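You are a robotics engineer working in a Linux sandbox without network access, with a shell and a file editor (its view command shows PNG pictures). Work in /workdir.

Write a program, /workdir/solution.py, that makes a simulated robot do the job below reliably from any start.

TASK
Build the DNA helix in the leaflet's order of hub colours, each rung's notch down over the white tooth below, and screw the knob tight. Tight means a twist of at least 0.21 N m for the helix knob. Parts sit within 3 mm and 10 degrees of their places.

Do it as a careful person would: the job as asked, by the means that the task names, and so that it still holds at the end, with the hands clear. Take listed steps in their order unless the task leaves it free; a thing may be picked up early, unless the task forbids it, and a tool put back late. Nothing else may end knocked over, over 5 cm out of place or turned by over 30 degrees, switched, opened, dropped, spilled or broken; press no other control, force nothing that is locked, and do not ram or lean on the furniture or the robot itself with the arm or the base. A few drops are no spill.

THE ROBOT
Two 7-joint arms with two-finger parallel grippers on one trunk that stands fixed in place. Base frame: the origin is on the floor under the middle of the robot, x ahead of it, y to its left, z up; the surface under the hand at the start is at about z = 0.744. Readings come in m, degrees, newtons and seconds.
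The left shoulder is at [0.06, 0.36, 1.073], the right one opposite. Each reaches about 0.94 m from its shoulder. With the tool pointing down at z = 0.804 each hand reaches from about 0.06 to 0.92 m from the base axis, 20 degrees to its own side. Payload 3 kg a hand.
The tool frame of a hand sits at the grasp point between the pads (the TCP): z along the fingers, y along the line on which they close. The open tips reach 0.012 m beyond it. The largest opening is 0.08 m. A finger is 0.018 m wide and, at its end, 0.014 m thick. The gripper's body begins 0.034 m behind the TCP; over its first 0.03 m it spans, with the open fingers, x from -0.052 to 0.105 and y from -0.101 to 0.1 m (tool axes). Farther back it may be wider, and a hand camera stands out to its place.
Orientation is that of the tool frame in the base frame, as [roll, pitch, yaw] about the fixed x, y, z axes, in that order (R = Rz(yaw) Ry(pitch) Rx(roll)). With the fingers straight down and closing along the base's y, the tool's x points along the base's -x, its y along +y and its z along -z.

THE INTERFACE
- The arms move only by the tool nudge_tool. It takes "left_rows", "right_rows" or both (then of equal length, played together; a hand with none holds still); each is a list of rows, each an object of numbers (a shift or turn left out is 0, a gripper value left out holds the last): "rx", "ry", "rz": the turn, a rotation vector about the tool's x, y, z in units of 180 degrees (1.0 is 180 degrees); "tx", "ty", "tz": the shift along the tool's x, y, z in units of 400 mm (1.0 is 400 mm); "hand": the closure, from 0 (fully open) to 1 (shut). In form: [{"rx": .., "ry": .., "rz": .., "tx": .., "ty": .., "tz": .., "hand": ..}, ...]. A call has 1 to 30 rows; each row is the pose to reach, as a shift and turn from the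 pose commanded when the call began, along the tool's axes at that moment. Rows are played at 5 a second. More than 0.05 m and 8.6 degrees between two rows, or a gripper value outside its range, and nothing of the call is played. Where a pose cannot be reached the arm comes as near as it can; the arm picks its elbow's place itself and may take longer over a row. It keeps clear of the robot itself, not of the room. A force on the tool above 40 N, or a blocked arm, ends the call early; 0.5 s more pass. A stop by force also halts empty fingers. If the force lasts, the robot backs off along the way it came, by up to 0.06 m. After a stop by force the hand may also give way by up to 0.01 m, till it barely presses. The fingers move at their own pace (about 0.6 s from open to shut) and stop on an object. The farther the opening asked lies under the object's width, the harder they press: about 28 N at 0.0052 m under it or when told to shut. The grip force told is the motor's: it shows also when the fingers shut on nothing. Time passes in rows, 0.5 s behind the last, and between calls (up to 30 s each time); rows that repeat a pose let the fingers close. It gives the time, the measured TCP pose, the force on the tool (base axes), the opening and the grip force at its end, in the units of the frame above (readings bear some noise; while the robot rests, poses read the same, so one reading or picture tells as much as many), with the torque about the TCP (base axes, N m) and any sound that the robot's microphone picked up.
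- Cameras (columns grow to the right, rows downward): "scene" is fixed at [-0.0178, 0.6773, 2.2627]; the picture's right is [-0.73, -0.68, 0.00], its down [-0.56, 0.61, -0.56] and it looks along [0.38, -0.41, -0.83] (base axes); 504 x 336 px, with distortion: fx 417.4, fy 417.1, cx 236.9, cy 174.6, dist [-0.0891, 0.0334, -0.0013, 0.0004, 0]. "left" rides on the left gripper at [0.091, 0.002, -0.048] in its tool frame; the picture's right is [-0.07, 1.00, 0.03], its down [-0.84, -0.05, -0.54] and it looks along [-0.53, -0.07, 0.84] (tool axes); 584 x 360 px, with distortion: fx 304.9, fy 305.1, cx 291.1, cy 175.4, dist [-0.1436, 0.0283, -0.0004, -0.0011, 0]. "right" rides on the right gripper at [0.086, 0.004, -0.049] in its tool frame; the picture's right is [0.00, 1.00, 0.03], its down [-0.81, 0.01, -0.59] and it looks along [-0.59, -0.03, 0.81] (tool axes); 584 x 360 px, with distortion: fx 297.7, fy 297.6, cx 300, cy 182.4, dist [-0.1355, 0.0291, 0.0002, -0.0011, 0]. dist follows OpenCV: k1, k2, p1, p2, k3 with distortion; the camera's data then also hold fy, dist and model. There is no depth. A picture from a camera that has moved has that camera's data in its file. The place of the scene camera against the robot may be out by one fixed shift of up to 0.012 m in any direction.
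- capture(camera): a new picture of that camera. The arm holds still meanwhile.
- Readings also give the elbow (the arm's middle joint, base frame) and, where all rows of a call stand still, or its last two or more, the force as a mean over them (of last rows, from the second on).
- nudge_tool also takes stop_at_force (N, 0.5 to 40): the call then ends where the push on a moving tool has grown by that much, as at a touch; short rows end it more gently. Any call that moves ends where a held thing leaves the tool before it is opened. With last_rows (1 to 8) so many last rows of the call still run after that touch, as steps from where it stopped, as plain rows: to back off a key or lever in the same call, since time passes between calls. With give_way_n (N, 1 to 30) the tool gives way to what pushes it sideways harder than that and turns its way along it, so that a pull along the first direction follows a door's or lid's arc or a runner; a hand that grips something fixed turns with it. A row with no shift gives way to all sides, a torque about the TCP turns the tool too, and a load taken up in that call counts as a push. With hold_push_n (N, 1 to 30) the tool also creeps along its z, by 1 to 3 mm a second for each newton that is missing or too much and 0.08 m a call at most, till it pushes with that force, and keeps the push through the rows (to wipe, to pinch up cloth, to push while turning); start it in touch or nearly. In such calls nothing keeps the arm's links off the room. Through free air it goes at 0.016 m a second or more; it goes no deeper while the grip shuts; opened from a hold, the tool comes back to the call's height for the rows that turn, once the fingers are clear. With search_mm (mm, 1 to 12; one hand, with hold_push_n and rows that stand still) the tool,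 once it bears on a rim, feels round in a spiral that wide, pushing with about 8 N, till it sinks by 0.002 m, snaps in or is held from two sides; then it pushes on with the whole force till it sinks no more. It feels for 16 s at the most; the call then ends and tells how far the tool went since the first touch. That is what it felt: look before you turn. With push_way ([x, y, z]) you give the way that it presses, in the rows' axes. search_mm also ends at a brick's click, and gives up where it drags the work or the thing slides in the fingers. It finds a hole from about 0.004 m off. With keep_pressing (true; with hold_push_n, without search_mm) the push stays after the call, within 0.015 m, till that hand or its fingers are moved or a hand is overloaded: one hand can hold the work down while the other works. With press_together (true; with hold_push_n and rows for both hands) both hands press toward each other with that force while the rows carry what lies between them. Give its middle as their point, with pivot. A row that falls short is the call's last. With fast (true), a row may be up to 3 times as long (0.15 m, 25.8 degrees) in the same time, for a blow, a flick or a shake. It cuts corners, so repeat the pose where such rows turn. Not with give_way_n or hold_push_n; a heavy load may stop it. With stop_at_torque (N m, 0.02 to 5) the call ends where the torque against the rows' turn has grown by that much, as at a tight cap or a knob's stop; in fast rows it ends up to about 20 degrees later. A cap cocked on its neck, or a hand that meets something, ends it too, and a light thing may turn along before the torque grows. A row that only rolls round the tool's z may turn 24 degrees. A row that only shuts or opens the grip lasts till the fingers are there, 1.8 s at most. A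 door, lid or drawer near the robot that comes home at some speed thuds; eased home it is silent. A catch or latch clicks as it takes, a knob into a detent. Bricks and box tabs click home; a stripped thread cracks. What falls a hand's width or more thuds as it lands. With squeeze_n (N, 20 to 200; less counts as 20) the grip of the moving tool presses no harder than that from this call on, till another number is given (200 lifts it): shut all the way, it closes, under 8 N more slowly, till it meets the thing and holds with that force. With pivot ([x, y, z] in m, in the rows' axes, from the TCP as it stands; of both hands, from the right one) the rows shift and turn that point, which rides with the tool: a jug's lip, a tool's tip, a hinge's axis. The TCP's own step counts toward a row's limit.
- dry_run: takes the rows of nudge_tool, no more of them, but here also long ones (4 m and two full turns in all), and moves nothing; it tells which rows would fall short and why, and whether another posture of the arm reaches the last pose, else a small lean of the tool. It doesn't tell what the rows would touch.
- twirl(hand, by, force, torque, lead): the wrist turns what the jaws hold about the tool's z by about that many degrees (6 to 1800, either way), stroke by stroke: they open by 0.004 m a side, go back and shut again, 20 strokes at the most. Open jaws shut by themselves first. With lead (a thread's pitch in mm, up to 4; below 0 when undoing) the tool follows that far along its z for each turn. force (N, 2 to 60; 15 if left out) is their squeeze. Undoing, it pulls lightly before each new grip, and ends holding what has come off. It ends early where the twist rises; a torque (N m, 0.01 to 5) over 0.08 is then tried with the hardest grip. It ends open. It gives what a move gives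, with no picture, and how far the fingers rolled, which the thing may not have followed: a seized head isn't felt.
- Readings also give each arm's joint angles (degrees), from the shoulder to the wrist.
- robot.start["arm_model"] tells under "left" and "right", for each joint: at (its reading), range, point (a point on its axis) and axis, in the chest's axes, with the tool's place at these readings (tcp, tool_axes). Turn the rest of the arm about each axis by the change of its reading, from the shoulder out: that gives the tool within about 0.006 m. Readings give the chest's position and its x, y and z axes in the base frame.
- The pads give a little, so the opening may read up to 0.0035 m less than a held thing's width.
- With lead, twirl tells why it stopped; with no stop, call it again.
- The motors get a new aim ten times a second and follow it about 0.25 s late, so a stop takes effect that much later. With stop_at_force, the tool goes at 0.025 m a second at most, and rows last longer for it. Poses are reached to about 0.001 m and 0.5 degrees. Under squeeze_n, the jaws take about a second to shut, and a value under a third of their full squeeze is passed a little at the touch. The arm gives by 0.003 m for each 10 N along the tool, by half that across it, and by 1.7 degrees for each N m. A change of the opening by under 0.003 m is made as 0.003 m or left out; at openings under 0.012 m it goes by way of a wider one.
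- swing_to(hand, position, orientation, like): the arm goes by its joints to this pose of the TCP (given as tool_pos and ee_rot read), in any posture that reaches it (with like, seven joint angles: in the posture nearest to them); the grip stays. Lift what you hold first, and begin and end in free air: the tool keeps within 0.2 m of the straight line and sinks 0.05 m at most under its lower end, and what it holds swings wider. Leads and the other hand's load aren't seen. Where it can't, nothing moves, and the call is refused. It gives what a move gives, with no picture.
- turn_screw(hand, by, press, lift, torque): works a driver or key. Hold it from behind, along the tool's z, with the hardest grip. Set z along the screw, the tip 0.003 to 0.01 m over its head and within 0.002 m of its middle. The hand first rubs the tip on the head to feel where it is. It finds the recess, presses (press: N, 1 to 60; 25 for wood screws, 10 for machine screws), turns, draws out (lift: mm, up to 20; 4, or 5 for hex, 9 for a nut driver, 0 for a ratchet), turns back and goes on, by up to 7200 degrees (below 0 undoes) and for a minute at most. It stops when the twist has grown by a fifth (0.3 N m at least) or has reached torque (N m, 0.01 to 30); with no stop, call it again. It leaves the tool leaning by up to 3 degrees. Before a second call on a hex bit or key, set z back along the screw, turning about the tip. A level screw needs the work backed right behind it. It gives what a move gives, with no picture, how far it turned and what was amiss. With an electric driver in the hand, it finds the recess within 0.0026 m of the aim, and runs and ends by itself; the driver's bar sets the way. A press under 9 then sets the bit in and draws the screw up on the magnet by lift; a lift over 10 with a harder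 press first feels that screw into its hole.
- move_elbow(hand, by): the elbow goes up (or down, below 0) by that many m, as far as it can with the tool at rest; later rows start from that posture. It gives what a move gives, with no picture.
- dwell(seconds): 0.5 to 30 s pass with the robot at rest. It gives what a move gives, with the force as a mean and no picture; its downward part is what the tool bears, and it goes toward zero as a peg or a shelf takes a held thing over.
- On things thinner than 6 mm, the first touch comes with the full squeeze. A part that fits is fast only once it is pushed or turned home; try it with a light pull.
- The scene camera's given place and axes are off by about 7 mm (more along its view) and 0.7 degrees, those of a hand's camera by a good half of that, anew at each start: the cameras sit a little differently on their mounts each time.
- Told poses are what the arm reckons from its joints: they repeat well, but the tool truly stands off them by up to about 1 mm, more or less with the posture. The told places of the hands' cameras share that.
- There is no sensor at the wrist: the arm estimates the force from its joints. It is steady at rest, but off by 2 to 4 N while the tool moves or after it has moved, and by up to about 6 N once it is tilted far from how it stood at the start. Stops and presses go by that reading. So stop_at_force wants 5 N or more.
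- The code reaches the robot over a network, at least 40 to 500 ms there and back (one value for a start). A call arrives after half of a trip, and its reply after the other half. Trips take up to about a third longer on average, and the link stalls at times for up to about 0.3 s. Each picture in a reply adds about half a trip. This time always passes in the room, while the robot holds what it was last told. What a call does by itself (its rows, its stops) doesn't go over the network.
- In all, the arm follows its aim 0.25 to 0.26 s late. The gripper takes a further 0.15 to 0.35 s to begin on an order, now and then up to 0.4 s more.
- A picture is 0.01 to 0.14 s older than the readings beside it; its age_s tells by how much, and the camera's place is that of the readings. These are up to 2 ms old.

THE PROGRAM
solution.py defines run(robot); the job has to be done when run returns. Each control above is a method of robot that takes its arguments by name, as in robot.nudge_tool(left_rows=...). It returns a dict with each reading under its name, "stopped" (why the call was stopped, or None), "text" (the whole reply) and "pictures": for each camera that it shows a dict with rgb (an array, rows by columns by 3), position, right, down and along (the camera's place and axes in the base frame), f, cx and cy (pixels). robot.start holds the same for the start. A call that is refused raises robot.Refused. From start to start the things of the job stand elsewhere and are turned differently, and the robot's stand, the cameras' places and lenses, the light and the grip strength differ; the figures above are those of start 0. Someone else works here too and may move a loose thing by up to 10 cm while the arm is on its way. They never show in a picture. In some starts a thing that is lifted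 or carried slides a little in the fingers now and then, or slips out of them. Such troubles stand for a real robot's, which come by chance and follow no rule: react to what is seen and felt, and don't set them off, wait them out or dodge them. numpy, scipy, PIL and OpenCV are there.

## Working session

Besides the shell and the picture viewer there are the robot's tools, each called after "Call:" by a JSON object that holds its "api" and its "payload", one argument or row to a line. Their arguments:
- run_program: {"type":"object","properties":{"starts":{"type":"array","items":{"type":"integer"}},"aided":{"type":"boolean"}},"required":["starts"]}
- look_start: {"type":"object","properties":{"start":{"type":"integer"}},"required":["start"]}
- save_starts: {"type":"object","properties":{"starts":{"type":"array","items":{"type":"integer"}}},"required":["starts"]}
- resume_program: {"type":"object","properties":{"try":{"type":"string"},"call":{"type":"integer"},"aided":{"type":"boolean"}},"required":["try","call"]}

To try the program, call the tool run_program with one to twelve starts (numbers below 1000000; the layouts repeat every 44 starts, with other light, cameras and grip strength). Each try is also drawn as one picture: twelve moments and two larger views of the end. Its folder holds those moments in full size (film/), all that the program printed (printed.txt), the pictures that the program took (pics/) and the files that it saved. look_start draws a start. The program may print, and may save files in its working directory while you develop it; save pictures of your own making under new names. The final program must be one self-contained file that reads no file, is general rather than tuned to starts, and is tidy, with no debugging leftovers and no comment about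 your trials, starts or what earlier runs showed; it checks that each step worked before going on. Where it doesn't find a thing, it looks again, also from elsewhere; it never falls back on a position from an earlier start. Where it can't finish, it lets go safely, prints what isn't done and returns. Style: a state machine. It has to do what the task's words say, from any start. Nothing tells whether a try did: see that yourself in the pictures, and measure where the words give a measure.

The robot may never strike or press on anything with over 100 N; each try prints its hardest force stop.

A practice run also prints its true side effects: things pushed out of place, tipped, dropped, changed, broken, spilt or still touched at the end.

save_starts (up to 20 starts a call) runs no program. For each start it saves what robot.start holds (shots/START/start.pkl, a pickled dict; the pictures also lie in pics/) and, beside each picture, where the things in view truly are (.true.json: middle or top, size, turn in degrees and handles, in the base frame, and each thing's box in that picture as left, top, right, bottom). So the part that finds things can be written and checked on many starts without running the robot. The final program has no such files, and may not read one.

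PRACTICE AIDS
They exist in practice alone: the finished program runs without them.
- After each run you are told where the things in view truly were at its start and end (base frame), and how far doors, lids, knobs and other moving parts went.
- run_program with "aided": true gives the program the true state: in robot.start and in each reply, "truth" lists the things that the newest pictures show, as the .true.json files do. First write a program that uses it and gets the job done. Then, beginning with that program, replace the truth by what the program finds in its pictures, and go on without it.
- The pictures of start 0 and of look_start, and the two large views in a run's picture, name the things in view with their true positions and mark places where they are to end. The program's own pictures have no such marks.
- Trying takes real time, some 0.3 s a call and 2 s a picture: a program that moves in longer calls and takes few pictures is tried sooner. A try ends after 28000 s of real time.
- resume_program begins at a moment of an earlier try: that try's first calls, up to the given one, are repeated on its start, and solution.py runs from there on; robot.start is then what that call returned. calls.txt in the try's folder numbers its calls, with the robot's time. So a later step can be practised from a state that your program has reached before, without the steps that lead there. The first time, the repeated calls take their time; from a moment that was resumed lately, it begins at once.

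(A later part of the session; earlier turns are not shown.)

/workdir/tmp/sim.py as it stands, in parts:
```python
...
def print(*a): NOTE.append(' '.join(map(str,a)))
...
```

Call:
{"api": "run_program", "payload": {
  "starts": [5283,5331,5379,5427,5475,5523,5571,5619,5667,5715,5763,5798]
}}

```text
start 5283: the program ran to its end; ended at 2455 s after 1173 calls; force stops 1, the hardest at 40 N; side effects: none; picture: runs/047_start5283/film.png
truly, at the start (base frame, m): helix stand middle [0.746, 0.053, 0.838], turned -11.0 degrees; helix rung middle [0.772, 0.43, 0.756], turned -120.0 degrees; helix rung middle [0.772, -0.268, 0.756], turned -63.0 degrees; helix rung middle [0.667, 0.402, 0.756], turned 98.0 degrees; helix rung middle [0.729, -0.121, 0.756], turned 129.0 degrees; helix rung middle [0.801, -0.114, 0.756], turned -76.0 degrees; helix rung middle [0.819, 0.309, 0.756], turned -82.0 degrees; helix rung middle [0.691, 0.263, 0.756], turned -100.0 degrees; helix rung middle [0.86, -0.072, 0.756], turned -84.0 degrees; helix rung middle [0.831, -0.245, 0.756], turned -68.0 degrees; helix rung middle [0.752, 0.285, 0.756], turned 92.0 degrees; helix knob middle [0.889, -0.2, 0.757], turned -85.0 degrees; right rung tray middle [0.811, -0.174, 0.75], turned -78.0 degrees; left rung tray middle [0.733, 0.348, 0.75], turned -78.0 degrees
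truly, at the end (base frame, m): helix stand middle [0.746, 0.053, 0.838], turned -12.0 degrees; helix rung middle [0.746, 0.053, 0.853], turned 168.0 degrees; helix rung middle [0.746, 0.053, 0.793], turned 24.0 degrees; helix rung middle [0.746, 0.053, 0.868], turned -156.0 degrees; helix rung middle [0.746, 0.053, 0.823], turned 97.0 degrees; helix rung middle [0.746, 0.052, 0.838], turned 132.0 degrees; helix rung middle [0.746, 0.052, 0.898], turned -84.0 degrees; helix rung middle [0.746, 0.053, 0.808], turned 60.0 degrees; helix rung middle [0.746, 0.053, 0.883], turned -120.0 degrees; helix rung middle [0.746, 0.053, 0.778], turned -12.0 degrees; helix rung middle [0.746, 0.053, 0.913], turned -48.0 degrees; helix knob middle [0.746, 0.053, 0.929], turned -124.0 degrees
The leaflet's order: red, blue, green, yellow, yellow, red, green, blue, red, yellow
FETCH: the right arm was stopped: stopped in row 5 (right hand): the held thing left the tool; the commanded pose is now the measured one
FETCH: the blue rung did not come into the hand
FETCH: the blue rung did not come into the hand
FETCH: the red rung did not come into the hand
The helix is built, and the knob took a twist of 0.34 N m.

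start 5331: the program ran to its end; ended at 2006 s after 1047 calls; force stops 0; side effects: none; picture: runs/047_start5331/film.png
truly, at the start (base frame, m): helix stand middle [0.694, 0.013, 0.837], turned 101.0 degrees; helix rung middle [0.675, 0.372, 0.755], turned 88.0 degrees; helix rung middle [0.624, 0.208, 0.755], turned 105.0 degrees; helix rung middle [0.74, -0.175, 0.755], turned -85.0 degrees; helix rung middle [0.673, -0.317, 0.755], turned 94.0 degrees; helix rung middle [0.806, -0.168, 0.755], turned 90.0 degrees; helix rung middle [0.777, 0.223, 0.755], turned -84.0 degrees; helix rung middle [0.777, -0.304, 0.755], turned 74.0 degrees; helix rung middle [0.691, 0.217, 0.755], turned -91.0 degrees; helix rung middle [0.678, -0.156, 0.755], turned 106.0 degrees; helix rung middle [0.616, 0.356, 0.755], turned -85.0 degrees; helix knob middle [0.901, -0.293, 0.752], turned -49.0 degrees; right rung tray middle [0.751, -0.244, 0.75], turned -87.0 degrees; left rung tray middle [0.686, 0.28, 0.75], turned -81.0 degrees
truly, at the end (base frame, m): helix stand middle [0.695, 0.013, 0.837], turned 100.0 degrees; helix rung middle [0.694, 0.013, 0.852], turned -81.0 degrees; helix rung middle [0.695, 0.013, 0.792], turned 135.0 degrees; helix rung middle [0.695, 0.013, 0.807], turned 171.0 degrees; helix rung middle [0.694, 0.013, 0.912], turned 63.0 degrees; helix rung middle [0.694, 0.013, 0.822], turned -154.0 degrees; helix rung middle [0.694, 0.013, 0.897], turned 27.0 degrees; helix rung middle [0.694, 0.013, 0.867], turned -46.0 degrees; helix rung middle [0.695, 0.013, 0.882], turned -9.0 degrees; helix rung middle [0.695, 0.013, 0.777], turned 99.0 degrees; helix rung middle [0.694, 0.013, 0.837], turned -118.0 degrees; helix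 knob middle [0.695, 0.013, 0.928], turned -68.0 degrees
The leaflet's order: red, blue, green, yellow, yellow, red, green, blue, red, yellow
The helix is built, and the knob took a twist of 0.29 N m.

start 5379: the program ran to its end; ended at 1695 s after 918 calls; force stops 0; side effects: none; picture: runs/047_start5379/film.png
truly, at the start (base frame, m): helix stand middle [0.577, -0.096, 0.833], turned -84.0 degrees; helix rung middle [0.778, 0.103, 0.751], turned 102.0 degrees; helix rung middle [0.679, -0.273, 0.751], turned -96.0 degrees; helix rung middle [0.618, -0.257, 0.751], turned -87.0 degrees; helix rung middle [0.684, 0.246, 0.751], turned 113.0 degrees; helix rung middle [0.534, -0.305, 0.751], turned 92.0 degrees; helix rung middle [0.657, -0.407, 0.751], turned -140.0 degrees; helix rung middle [0.611, 0.219, 0.751], turned -59.0 degrees; helix rung middle [0.635, 0.088, 0.751], turned 79.0 degrees; helix rung middle [0.569, -0.44, 0.751], turned 125.0 degrees; helix rung middle [0.711, 0.115, 0.751], turned -85.0 degrees; helix knob middle [0.679, -0.456, 0.752], turned 157.0 degrees; left rung tray middle [0.689, 0.174, 0.745], turned -80.0 degrees; helix leaflet middle [0.929, -0.133, 0.87], turned -94.0 degrees; right rung tray middle [0.62, -0.345, 0.745], turned -82.0 degrees
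truly, at the end (base frame, m): helix stand middle [0.577, -0.095, 0.833], turned -85.0 degrees; helix rung middle [0.577, -0.095, 0.847], turned 95.0 degrees; helix rung middle [0.578, -0.095, 0.788], turned -49.0 degrees; helix rung middle [0.577, -0.095, 0.803], turned -13.0 degrees; helix rung middle [0.577, -0.095, 0.817], turned 23.0 degrees; helix rung middle [0.577, -0.095, 0.907], turned -122.0 degrees; helix rung middle [0.578, -0.095, 0.773], turned -86.0 degrees; helix rung middle [0.577, -0.096, 0.862], turned 131.0 degrees; helix rung middle [0.577, -0.096, 0.877], turned 167.0 degrees; helix rung middle [0.577, -0.095, 0.892], turned -157.0 degrees; helix rung middle [0.577, -0.095, 0.832], turned 59.0 degrees; helix knob middle [0.577, -0.095, 0.923], turned 152.0 degrees; right rung tray middle [0.62, -0.345, 0.745], turned -82.0 degrees
The leaflet's order: red, blue, green, yellow, yellow, red, green, blue, red, yellow
FETCH: the right arm was stopped: stopped in row 5 (right hand): the held thing left the tool; the commanded pose is now the measured one
The helix is built, and the knob took a twist of 0.34 N m.

start 5427: the program ran to its end; ended at 1817 s after 980 calls; force stops 0; side effects: none; picture: runs/047_start5427/film.png
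truly, at the start (base frame, m): helix stand middle [0.649, 0.073, 0.845], turned -98.0 degrees; helix rung middle [0.627, 0.287, 0.763], turned 63.0 degrees; helix rung middle [0.703, 0.406, 0.763], turned -94.0 degrees; helix rung middle [0.628, 0.412, 0.763], turned -98.0 degrees; helix rung middle [0.752, 0.246, 0.763], turned -123.0 degrees; helix rung middle [0.579, -0.122, 0.763], turned -99.0 degrees; helix rung middle [0.646, -0.269, 0.763], turned -116.0 degrees; helix rung middle [0.734, -0.102, 0.763], turned -105.0 degrees; helix rung middle [0.643, -0.101, 0.763], turned -87.0 degrees; helix rung middle [0.59, -0.259, 0.763], turned -108.0 degrees; helix rung middle [0.681, 0.248, 0.763], turned 83.0 degrees; helix knob middle [0.704, -0.263, 0.764], turned 59.0 degrees; left rung tray middle [0.697, 0.331, 0.758], turned -100.0 degrees; right rung tray middle [0.652, -0.188, 0.758], turned -96.0 degrees; helix leaflet middle [0.922, 0.109, 0.882], turned -95.0 degrees
truly, at the end (base frame, m): helix stand middle [0.65, 0.072, 0.845], turned -99.0 degrees; helix rung middle [0.65, 0.072, 0.785], turned -98.0 degrees; helix rung middle [0.65, 0.072, 0.8], turned -63.0 degrees; helix rung middle [0.65, 0.072, 0.875], turned 118.0 degrees; helix rung middle [0.65, 0.072, 0.845], turned 46.0 degrees; helix rung middle [0.649, 0.072, 0.92], turned -135.0 degrees; helix rung middle [0.65, 0.072, 0.905], turned -170.0 degrees; helix rung middle [0.65, 0.072, 0.815], turned -25.0 degrees; helix rung middle [0.65, 0.072, 0.89], turned 154.0 degrees; helix rung middle [0.649, 0.072, 0.86], turned 82.0 degrees; helix rung middle [0.649, 0.072, 0.83], turned 7.0 degrees; helix knob middle [0.65, 0.072, 0.936], turned 32.0 degrees; crayons middle [0.385, -0.711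, 0.759], turned -34.0 degrees
The leaflet's order: red, blue, green, yellow, yellow, red, green, blue, red, yellow
FETCH: the right arm was stopped: stopped in row 4 (right hand): the held thing left the tool; the commanded pose is now the measured one
The helix is built, and the knob took a twist of 0.33 N m.

start 5475: the program ran to its end; ended at 1581 s after 886 calls; force stops 0; side effects: none; picture: runs/047_start5475/film.png
truly, at the start (base frame, m): helix stand middle [0.69, 0.084, 0.827], turned -87.0 degrees; helix rung middle [0.708, 0.423, 0.745], turned -90.0 degrees; helix rung middle [0.648, 0.399, 0.745], turned 102.0 degrees; helix rung middle [0.704, 0.276, 0.745], turned 80.0 degrees; helix rung middle [0.641, 0.266, 0.745], turned -93.0 degrees; helix rung middle [0.767, -0.255, 0.745], turned 107.0 degrees; helix rung middle [0.785, 0.273, 0.745], turned 112.0 degrees; helix rung middle [0.689, -0.15, 0.745], turned -72.0 degrees; helix rung middle [0.832, -0.1, 0.745], turned 111.0 degrees; helix rung middle [0.772, -0.098, 0.745], turned 103.0 degrees; helix rung middle [0.821, -0.219, 0.745], turned -68.0 degrees; helix knob middle [0.902, -0.242, 0.746], turned 131.0 degrees; right rung tray middle [0.791, -0.171, 0.739], turned -71.0 degrees; left rung tray middle [0.705, 0.337, 0.739], turned -86.0 degrees
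truly, at the end (base frame, m): helix stand middle [0.691, 0.084, 0.827], turned -88.0 degrees; helix rung middle [0.691, 0.085, 0.767], turned -87.0 degrees; helix rung middle [0.691, 0.084, 0.782], turned -51.0 degrees; helix rung middle [0.69, 0.084, 0.797], turned -15.0 degrees; helix rung middle [0.69, 0.084, 0.812], turned 21.0 degrees; helix rung middle [0.69, 0.084, 0.827], turned 57.0 degrees; helix rung middle [0.69, 0.084, 0.842], turned 93.0 degrees; helix rung middle [0.69, 0.084, 0.857], turned 129.0 degrees; helix rung middle [0.69, 0.084, 0.872], turned 166.0 degrees; helix rung middle [0.69, 0.084, 0.887], turned -159.0 degrees; helix rung middle [0.69, 0.084, 0.902], turned -124.0 degrees; helix knob middle [0.691, 0.084, 0.918], turned -136.0 degrees
The leaflet's order: red, blue, green, yellow, yellow, red, green, blue, red, yellow
The helix is built, and the knob took a twist of 0.35 N m.

start 5523: the program ran to its end; ended at 1521 s after 900 calls; force stops 0; side effects: none; picture: runs/047_start5523/film.png
truly, at the start (base frame, m): helix stand middle [0.734, 0.061, 0.838], turned -75.0 degrees; helix rung middle [0.633, 0.29, 0.756], turned -106.0 degrees; helix rung middle [0.699, 0.414, 0.756], turned 71.0 degrees; helix rung middle [0.651, -0.245, 0.756], turned -93.0 degrees; helix rung middle [0.737, -0.144, 0.756], turned -79.0 degrees; helix rung middle [0.594, -0.096, 0.756], turned 69.0 degrees; helix rung middle [0.586, -0.239, 0.756], turned 67.0 degrees; helix rung middle [0.77, 0.42, 0.756], turned 80.0 degrees; helix rung middle [0.786, 0.244, 0.756], turned -91.0 degrees; helix rung middle [0.699, 0.261, 0.756], turned -86.0 degrees; helix rung middle [0.669, -0.118, 0.756], turned -96.0 degrees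; helix knob middle [0.773, -0.354, 0.753], turned 109.0 degrees; left rung tray middle [0.74, 0.335, 0.75], turned -106.0 degrees; right rung tray middle [0.656, -0.192, 0.75], turned -100.0 degrees
truly, at the end (base frame, m): 
The leaflet's order: red, blue, green, yellow, yellow, red, green, blue, red, yellow
The helix is built, and the knob took a twist of 0.32 N m.

start 5571: the program ran to its end; ended at 1645 s after 967 calls; force stops 0; side effects: none; picture: runs/047_start5571/film.png
truly, at the start (base frame, m): helix stand middle [0.735, -0.248, 0.844], turned 9.0 degrees; helix rung middle [0.683, 0.044, 0.762], turned -67.0 degrees; helix rung middle [0.705, -0.579, 0.762], turned 78.0 degrees; helix rung middle [0.509, -0.61, 0.758], turned 104.0 degrees; helix rung middle [0.68, -0.084, 0.762], turned 85.0 degrees; helix rung middle [0.627, -0.587, 0.762], turned -73.0 degrees; helix rung middle [0.829, -0.054, 0.762], turned -69.0 degrees; helix rung middle [0.758, -0.061, 0.762], turned 93.0 degrees; helix rung middle [0.695, -0.456, 0.762], turned -114.0 degrees; helix rung middle [0.746, 0.085, 0.762], turned -66.0 degrees; helix rung middle [0.614, -0.449, 0.762], turned 87.0 degrees; helix knob middle [0.818, -0.638, 0.759], turned -3.0 degrees; right rung tray middle [0.697, -0.526, 0.756], turned -95.0 degrees
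truly, at the end (base frame, m): helix stand middle [0.735, -0.247, 0.844], turned 9.0 degrees; helix rung middle [0.735, -0.247, 0.784], turned 8.0 degrees; helix rung middle [0.735, -0.247, 0.799], turned 44.0 degrees; helix rung middle [0.735, -0.247, 0.814], turned 80.0 degrees; helix rung middle [0.734, -0.248, 0.829], turned 116.0 degrees; helix rung middle [0.735, -0.247, 0.844], turned 151.0 degrees; helix rung middle [0.735, -0.247, 0.903], turned -64.0 degrees; helix rung middle [0.735, -0.247, 0.873], turned -136.0 degrees; helix rung middle [0.734, -0.247, 0.888], turned -100.0 degrees; helix rung middle [0.735, -0.247, 0.859], turned -172.0 degrees; helix rung middle [0.734, -0.247, 0.918], turned -28.0 degrees; helix knob middle [0.735, -0.247, 0.934], turned -7.0 degrees
The leaflet's order: red, blue, green, yellow, yellow, red, green, blue, red, yellow
FETCH: the blue rung did not come into the hand
The helix is built, and the knob took a twist of 0.42 N m.

start 5619: the program ran to its end; ended at 1606 s after 936 calls; force stops 0; side effects: none; picture: runs/047_start5619/film.png
truly, at the start (base frame, m): helix stand middle [0.721, -0.006, 0.833], turned -66.0 degrees; helix rung middle [0.71, -0.161, 0.751], turned 92.0 degrees; helix rung middle [0.676, -0.338, 0.751], turned 75.0 degrees; helix rung middle [0.776, -0.186, 0.751], turned 92.0 degrees; helix rung middle [0.677, 0.344, 0.751], turned 137.0 degrees; helix rung middle [0.829, -0.183, 0.751], turned 94.0 degrees; helix rung middle [0.756, -0.315, 0.751], turned 87.0 degrees; helix rung middle [0.746, 0.21, 0.751], turned -74.0 degrees; helix rung middle [0.675, 0.196, 0.751], turned 94.0 degrees; helix rung middle [0.587, 0.336, 0.751], turned 133.0 degrees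; helix rung middle [0.609, 0.189, 0.751], turned -81.0 degrees; helix knob middle [0.834, -0.373, 0.752], turned -60.0 degrees; left rung tray middle [0.664, 0.255, 0.745], turned -81.0 degrees; right rung tray middle [0.766, -0.26, 0.745], turned -98.0 degrees; helix leaflet middle [0.951, 0.126, 0.87], turned -83.0 degrees
truly, at the end (base frame, m): helix stand middle [0.721, -0.005, 0.833], turned -66.0 degrees; helix rung middle [0.721, -0.005, 0.892], turned -138.0 degrees; helix rung middle [0.721, -0.005, 0.788], turned -30.0 degrees; helix rung middle [0.722, -0.005, 0.863], turned 150.0 degrees; helix rung middle [0.721, -0.005, 0.833], turned 78.0 degrees; helix rung middle [0.722, -0.005, 0.818], turned 42.0 degrees; helix rung middle [0.721, -0.005, 0.848], turned 114.0 degrees; helix rung middle [0.721, -0.006, 0.803], turned 6.0 degrees; helix rung middle [0.721, -0.005, 0.878], turned -174.0 degrees; helix rung middle [0.721, -0.005, 0.773], turned -66.0 degrees; helix rung middle [0.721, -0.005, 0.907], turned -101.0 degrees; helix knob middle [0.721, -0.005, 0.923], turned -76.0 degrees
The leaflet's order: red, blue, green, yellow, yellow, red, green, blue, red, yellow
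The helix is built, and the knob took a twist of 0.38 N m.

start 5667: the program ran to its end; ended at 1895 s after 954 calls; force stops 0; side effects: none; picture: runs/047_start5667/film.png
truly, at the start (base frame, m): helix stand middle [0.7, -0.044, 0.837], turned -155.0 degrees; helix rung middle [0.695, 0.156, 0.755], turned -66.0 degrees; helix rung middle [0.705, 0.301, 0.755], turned 103.0 degrees; helix rung middle [0.78, 0.153, 0.755], turned -70.0 degrees; helix rung middle [0.864, -0.207, 0.755], turned -78.0 degrees; helix rung middle [0.637, 0.124, 0.755], turned -75.0 degrees; helix rung middle [0.829, -0.386, 0.755], turned 114.0 degrees; helix rung middle [0.713, -0.247, 0.755], turned 117.0 degrees; helix rung middle [0.774, -0.407, 0.755], turned 110.0 degrees; helix rung middle [0.626, 0.274, 0.755], turned 103.0 degrees; helix rung middle [0.777, -0.23, 0.755], turned -67.0 degrees; helix knob middle [0.905, -0.359, 0.756], turned -16.0 degrees; left rung tray middle [0.711, 0.21, 0.75], turned -87.0 degrees; right rung tray middle [0.816, -0.295, 0.75], turned -70.0 degrees
truly, at the end (base frame, m): helix stand middle [0.7, -0.044, 0.837], turned -155.0 degrees; helix rung middle [0.699, -0.044, 0.852], turned 26.0 degrees; helix rung middle [0.699, -0.044, 0.792], turned -118.0 degrees; helix rung middle [0.699, -0.044, 0.807], turned -82.0 degrees; helix rung middle [0.699, -0.044, 0.822], turned -47.0 degrees; helix rung middle [0.699, -0.044, 0.912], turned 169.0 degrees; helix rung middle [0.699, -0.043, 0.897], turned 134.0 degrees; helix rung middle [0.699, -0.044, 0.867], turned 62.0 degrees; helix rung middle [0.699, -0.044, 0.882], turned 98.0 degrees; helix rung middle [0.7, -0.043, 0.777], turned -153.0 degrees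; helix rung middle [0.699, -0.044, 0.837], turned -10.0 degrees; helix knob middle [0.7, -0.044, 0.928], turned 165.0 degrees
The leaflet's order: red, blue, green, yellow, yellow, red, green, blue, red, yellow
FETCH: the red rung did not come into the hand
The helix is built, and the knob took a twist of 0.32 N m.

start 5715: the program ran to its end; ended at 1741 s after 867 calls; force stops 0; side effects: none; picture: runs/047_start5715/film.png
truly, at the start (base frame, m): helix stand middle [0.617, -0.039, 0.833], turned -92.0 degrees; helix rung middle [0.749, -0.229, 0.751], turned -95.0 degrees; helix rung middle [0.564, 0.157, 0.751], turned 81.0 degrees; helix rung middle [0.661, -0.371, 0.751], turned 68.0 degrees; helix rung middle [0.642, 0.172, 0.751], turned -122.0 degrees; helix rung middle [0.614, -0.193, 0.751], turned -99.0 degrees; helix rung middle [0.673, -0.209, 0.751], turned 92.0 degrees; helix rung middle [0.598, -0.364, 0.751], turned -109.0 degrees; helix rung middle [0.692, 0.12, 0.751], turned -127.0 degrees; helix rung middle [0.595, 0.309, 0.751], turned 69.0 degrees; helix rung middle [0.715, 0.307, 0.751], turned 134.0 degrees; helix knob middle [0.739, -0.4, 0.752], turned -71.0 degrees; left rung tray middle [0.66, 0.227, 0.745], turned -105.0 degrees; right rung tray middle [0.679, -0.287, 0.745], turned -99.0 degrees
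truly, at the end (base frame, m): helix stand middle [0.616, -0.039, 0.833], turned -93.0 degrees; helix rung middle [0.616, -0.04, 0.848], turned 86.0 degrees; helix rung middle [0.617, -0.039, 0.788], turned -57.0 degrees; helix rung middle [0.616, -0.04, 0.863], turned 123.0 degrees; helix rung middle [0.616, -0.039, 0.818], turned 15.0 degrees; helix rung middle [0.617, -0.039, 0.907], turned -129.0 degrees; helix rung middle [0.616, -0.039, 0.773], turned -92.0 degrees; helix rung middle [0.617, -0.04, 0.803], turned -21.0 degrees; helix rung middle [0.617, -0.039, 0.878], turned 159.0 degrees; helix rung middle [0.617, -0.039, 0.892], turned -165.0 degrees; helix rung middle [0.616, -0.039, 0.833], turned 51.0 degrees; helix knob middle [0.616, -0.039, 0.923], turned -79.0 degrees
The leaflet's order: red, blue, green, yellow, yellow, red, green, blue, red, yellow
The helix is built, and the knob took a twist of 0.39 N m.

start 5763: the program ran to its end; ended at 1429 s after 847 calls; force stops 0; side effects: none; picture: runs/047_start5763/film.png
truly, at the start (base frame, m): helix stand middle [0.745, -0.167, 0.843], turned -106.0 degrees; helix rung middle [0.765, 0.01, 0.761], turned 99.0 degrees; helix rung middle [0.82, -0.345, 0.761], turned 92.0 degrees; helix rung middle [0.705, -0.012, 0.761], turned -80.0 degrees; helix rung middle [0.693, -0.503, 0.761], turned 82.0 degrees; helix rung middle [0.655, 0.121, 0.761], turned -85.0 degrees; helix rung middle [0.83, 0.036, 0.761], turned 119.0 degrees; helix rung middle [0.764, -0.5, 0.761], turned 88.0 degrees; helix rung middle [0.711, 0.174, 0.761], turned -84.0 degrees; helix rung middle [0.679, -0.35, 0.761], turned 73.0 degrees; helix rung middle [0.743, -0.362, 0.761], turned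 -102.0 degrees; helix knob middle [0.842, -0.509, 0.762], turned 173.0 degrees; right rung tray middle [0.748, -0.429, 0.755], turned -85.0 degrees; left rung tray middle [0.735, 0.089, 0.755], turned -73.0 degrees
truly, at the end (base frame, m): helix stand middle [0.744, -0.167, 0.843], turned -106.0 degrees; helix rung middle [0.744, -0.167, 0.857], turned 74.0 degrees; helix rung middle [0.744, -0.167, 0.887], turned 146.0 degrees; helix rung middle [0.744, -0.167, 0.813], turned -34.0 degrees; helix rung middle [0.744, -0.167, 0.842], turned 38.0 degrees; helix rung middle [0.744, -0.167, 0.828], turned 2.0 degrees; helix rung middle [0.744, -0.167, 0.902], turned -178.0 degrees; helix rung middle [0.744, -0.167, 0.872], turned 110.0 degrees; helix rung middle [0.744, -0.167, 0.798], turned -70.0 degrees; helix rung middle [0.744, -0.167, 0.783], turned -106.0 degrees; helix rung middle [0.744, -0.167, 0.917], turned -142.0 degrees; helix knob middle [0.744, -0.167, 0.933], turned 150.0 degrees
The leaflet's order: red, blue, green, yellow, yellow, red, green, blue, red, yellow
The helix is built, and the knob took a twist of 0.45 N m.

start 5798: the program ran to its end; ended at 2215 s after 1350 calls; force stops 0; side effects: none; picture: runs/047_start5798/film.png
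truly, at the start (base frame, m): helix stand middle [0.59, -0.068, 0.829], turned -165.0 degrees; helix rung middle [0.739, 0.226, 0.747], turned 160.0 degrees; helix rung middle [0.641, 0.26, 0.747], turned 58.0 degrees; helix rung middle [0.58, -0.261, 0.747], turned 85.0 degrees; helix rung middle [0.619, -0.401, 0.747], turned 107.0 degrees; helix rung middle [0.71, 0.056, 0.747], turned -114.0 degrees; helix rung middle [0.648, -0.254, 0.747], turned 77.0 degrees; helix rung middle [0.555, -0.398, 0.747], turned -91.0 degrees; helix rung middle [0.639, 0.106, 0.747], turned -126.0 degrees; helix rung middle [0.716, -0.269, 0.747], turned 89.0 degrees; helix rung middle [0.591, 0.131, 0.747], turned 55.0 degrees; helix knob middle [0.73, -0.457, 0.748], turned -176.0 degrees; right rung tray middle [0.639, -0.334, 0.742], turned -91.0 degrees
truly, at the end (base frame, m): helix stand middle [0.523, 0.101, 0.829], turned 120.0 degrees; helix rung middle [0.523, 0.101, 0.844], turned -57.0 degrees; helix rung middle [0.523, 0.101, 0.874], turned 15.0 degrees; helix rung middle [0.523, 0.101, 0.799], turned -165.0 degrees; helix rung middle [0.523, 0.101, 0.814], turned -129.0 degrees; helix rung middle [0.523, 0.101, 0.829], turned -93.0 degrees; helix rung middle [0.523, 0.101, 0.769], turned 123.0 degrees; helix rung middle [0.523, 0.101, 0.859], turned -21.0 degrees; helix rung middle [0.523, 0.101, 0.784], turned 159.0 degrees; helix rung middle [0.523, 0.101, 0.889], turned 51.0 degrees; helix rung middle [0.523, 0.101, 0.904], turned 87.0 degrees; helix knob middle [0.523, 0.101, 0.92], turned 113.0 degrees
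The leaflet's order: red, blue, green, yellow, yellow, red, green, blue, red, yellow
ALIGN: the green rung has slid in the fingers
ALIGN: the rod is not where it was
THREAD: the knob has slid in the fingers
The helix is built, and the knob took a twist of 0.33 N m.
```

```bash
cd /workdir; ls runs | tail -15; ls runs/047_start5523; ls runs/047_start5523/film; cmp solution.py tmp/solution_v11.py && echo same; tail -30 runs/047_start5523/printed.txt
```

```text
044_start34
045_start34
046_start34
047_start5283
047_start5331
047_start5379
047_start5427
047_start5475
047_start5523
047_start5571
047_start5619
047_start5667
047_start5715
047_start5763
047_start5798
calls.txt
film
film.png
pics
printed.txt
solution.py
00_0s.png
01_41s.png
02_101s.png
03_151s.png
04_219s.png
05_345s.png
06_489s.png
07_750s.png
08_882s.png
09_1033s.png
10_1278s.png
11_1521s.png
same
The leaflet's order: red, blue, green, yellow, yellow, red, green, blue, red, yellow
The helix is built, and the knob took a twist of 0.32 N m.
```

View /workdir/runs/047_start5523/film.png

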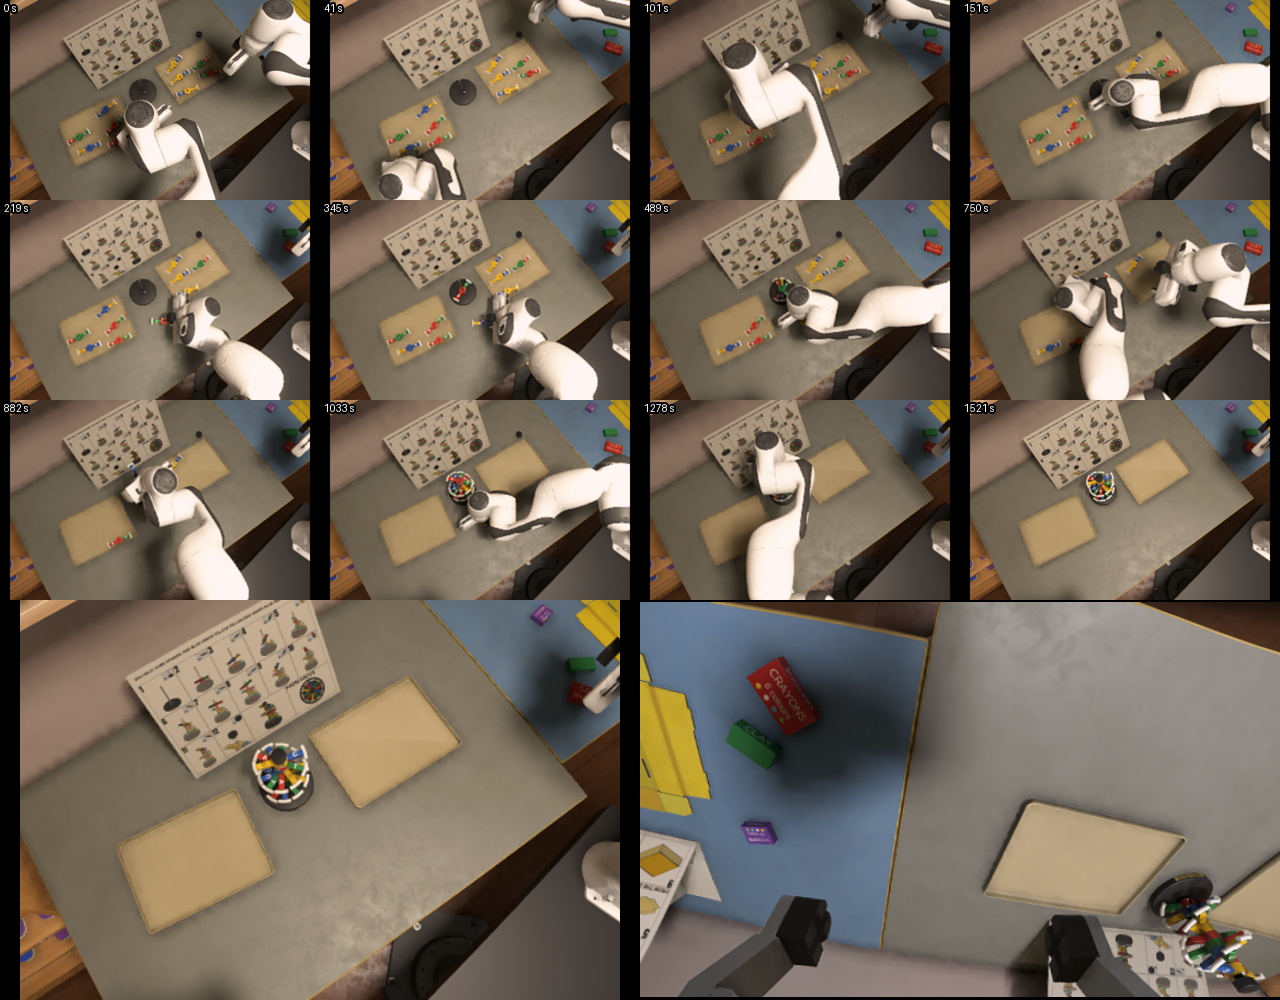

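```bash
cd /workdir; for d in runs/047_start*; do echo $d $(ls $d/pics/*.png | wc -l) $(ls $d/pics/*.png | tail -6 | xargs -n1 basename | tr '\n' ' '); head -1 $d/printed.txt; done; tail -30 runs/047_start5523/calls.txt | cut -c1-200
```

```text
runs/047_start5283 196 967_left.png 971_right.png 974_right.png 978_right.png 983_left.png 988_left.png
The leaflet's order: red, blue, green, yellow, yellow, red, green, blue, red, yellow
runs/047_start5331 151 888_right.png 892_right.png 958_left.png 961_left.png 967_right.png 971_right.png
The leaflet's order: red, blue, green, yellow, yellow, red, green, blue, red, yellow
runs/047_start5379 149 909_right.png 912_right.png 967_left.png 971_left.png 976_right.png 979_right.png
The leaflet's order: red, blue, green, yellow, yellow, red, green, blue, red, yellow
runs/047_start5427 155 934_right.png 938_right.png 960_left.png 964_left.png 969_right.png 973_right.png
The leaflet's order: red, blue, green, yellow, yellow, red, green, blue, red, yellow
runs/047_start5475 141 877_right.png 881_right.png 933_left.png 936_left.png 942_right.png 946_right.png
The leaflet's order: red, blue, green, yellow, yellow, red, green, blue, red, yellow
runs/047_start5523 140 884_right.png 888_right.png 944_left.png 947_left.png 952_right.png 956_right.png
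The leaflet's order: red, blue, green, yellow, yellow, red, green, blue, red, yellow
runs/047_start5571 154 919_right.png 923_right.png 943_left.png 947_left.png 955_right.png 959_right.png
The leaflet's order: red, blue, green, yellow, yellow, red, green, blue, red, yellow
runs/047_start5619 143 926_right.png 930_right.png 981_left.png 985_left.png 991_right.png 995_right.png
The leaflet's order: red, blue, green, yellow, yellow, red, green, blue, red, yellow
runs/047_start5667 148 907_right.png 911_right.png 931_left.png 935_left.png 943_right.png 947_right.png
The leaflet's order: red, blue, green, yellow, yellow, red, green, blue, red, yellow
runs/047_start5715 136 858_right.png 861_right.png 916_left.png 920_left.png 926_right.png 929_right.png
The leaflet's order: red, blue, green, yellow, yellow, red, green, blue, red, yellow
runs/047_start5763 139 834_right.png 838_right.png 890_left.png 894_left.png 900_right.png 904_right.png
The leaflet's order: red, blue, green, yellow, yellow, red, green, blue, red, yellow
runs/047_start5798 194 981_right.png 984_right.png 987_right.png 991_right.png 994_right.png 999_right.png
The leaflet's order: red, blue, green, yellow, yellow, red, green, blue, red, yellow
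871 1477.5 s nudge_tool
872 1478.7 s nudge_tool
873 1479.9 s nudge_tool
874 1481.5 s nudge_tool
875 1482.2 s nudge_tool
876 1483.4 s nudge_tool
877 1484.2 s nudge_tool
878 1485.9 s nudge_tool
879 1486.9 s nudge_tool
880 1487.9 s nudge_tool
881 1489.7 s nudge_tool
882 1490.5 s move_elbow
883 1491.3 s nudge_tool
884 1491.3 s capture
885 1495.0 s nudge_tool
886 1495.8 s nudge_tool
887 1495.8 s capture
888 1499.2 s nudge_tool
889 1503.0 s nudge_tool
890 1504.6 s move_elbow
891 1505.4 s nudge_tool
892 1505.4 s capture
893 1507.6 s nudge_tool
894 1508.5 s move_elbow
895 1509.3 s nudge_tool
896 1509.3 s capture
897 1513.1 s nudge_tool
898 1514.3 s move_elbow
899 1515.3 s nudge_tool
900 1521.0 s swing_to
```

```bash
cd /workdir; python3 - <<'E'
from PIL import Image
import glob
fs=sorted(glob.glob('runs/047_start5523/pics/*.png'))[-6:]
W,H=584,360
m=Image.new('RGB',(W*3,H*2))
for i,f in enumerate(fs):
    m.paste(Image.open(f).convert('RGB'),((i%3)*W,(i//3)*H))
m.save('tmp/end5523.png')
print(fs)
E
cat runs/047_start5523/pics/956_right.json | head -50
```

```text
['runs/047_start5523/pics/884_right.png', 'runs/047_start5523/pics/888_right.png', 'runs/047_start5523/pics/944_left.png', 'runs/047_start5523/pics/947_left.png', 'runs/047_start5523/pics/952_right.png', 'runs/047_start5523/pics/956_right.png']
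{"position": [0.6247, -0.1074, 1.0091], "right": [-0.8561, 0.5135, -0.0586], "down": [0.1411, 0.3413, 0.9293], "along": [0.4972, 0.7873, -0.3647], "f": 268.3, "cx": 279.4, "cy": 181.9, "fy": 267.5, "dist": [-0.1365, 0.0313, -0.001, -0.0, 0], "model": "radial", "age_s": 0.034}
```

View /workdir/tmp/end5523.png

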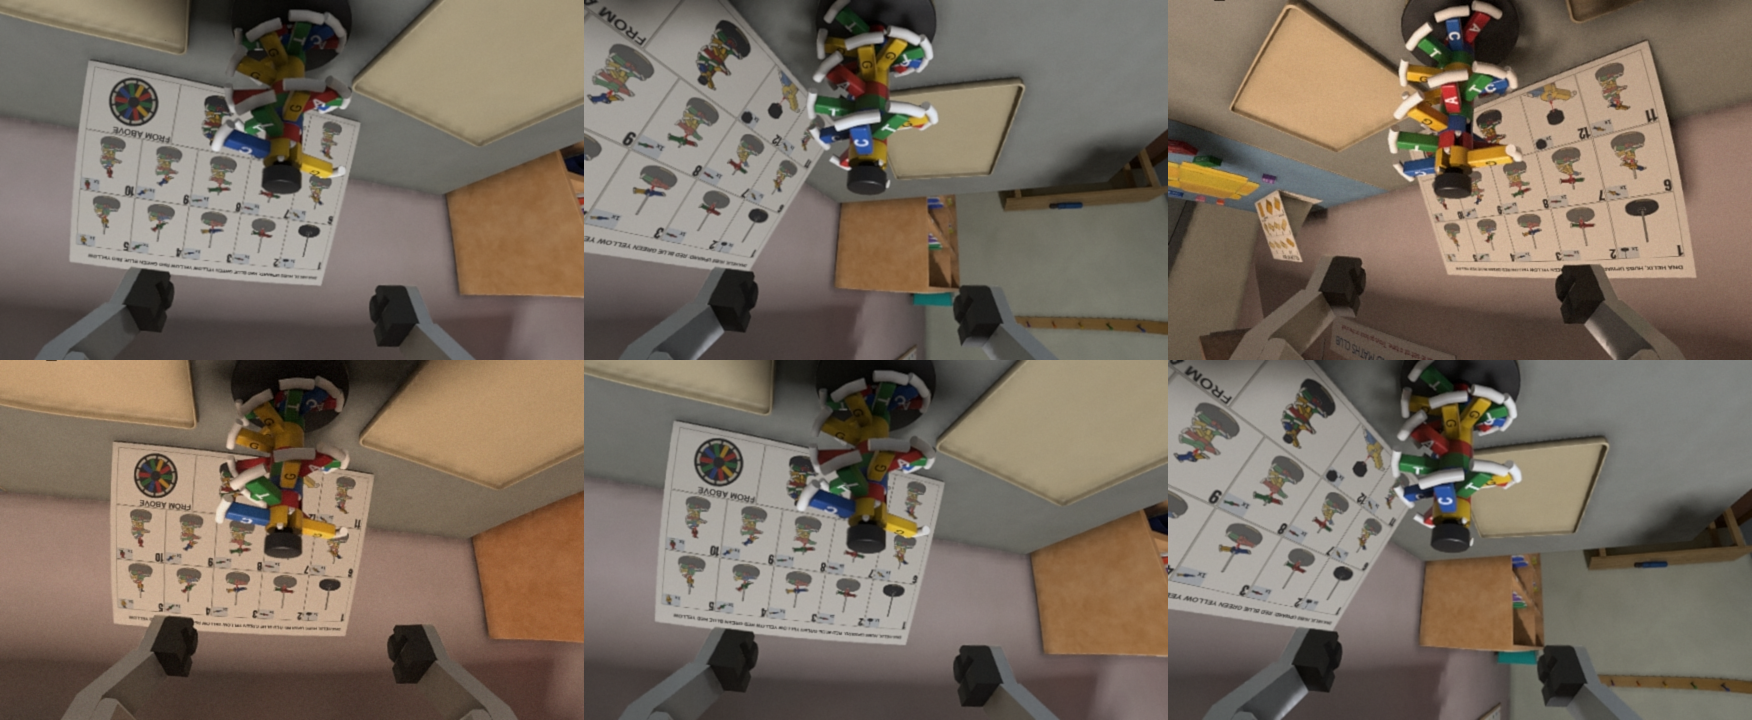

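```bash
cd /workdir; python3 - <<'E'
from PIL import Image, ImageDraw
import glob, numpy as np
ds=sorted(glob.glob('runs/047_start*'))
for part in range(2):
    m=Image.new('RGB',(6*320,2*480))
    for j,d in enumerate(ds[part*6:part*6+6]):
        fs=sorted(glob.glob(d+'/pics/*.png'),key=lambda f:int(f.split('/')[-1].split('_')[0]))
        pick=[fs[-4],fs[-2]]
        for k,f in enumerate(pick):
            im=Image.open(f).convert('RGB').crop((210,0,370,240)).rotate(180).resize((320,480),Image.LANCZOS)
            a=np.asarray(im).astype(float); a=255*(a/np.percentile(a,99.5)).clip(0,1)**0.7
            im=Image.fromarray(a.astype('uint8'))
            ImageDraw.Draw(im).text((4,4),d[-4:]+' '+f.split('/')[-1],fill=(255,0,255))
            m.paste(im,(j*320,k*480))
    m.save(f'tmp/ends{part}.png')
E
```

```text
(no output)
```

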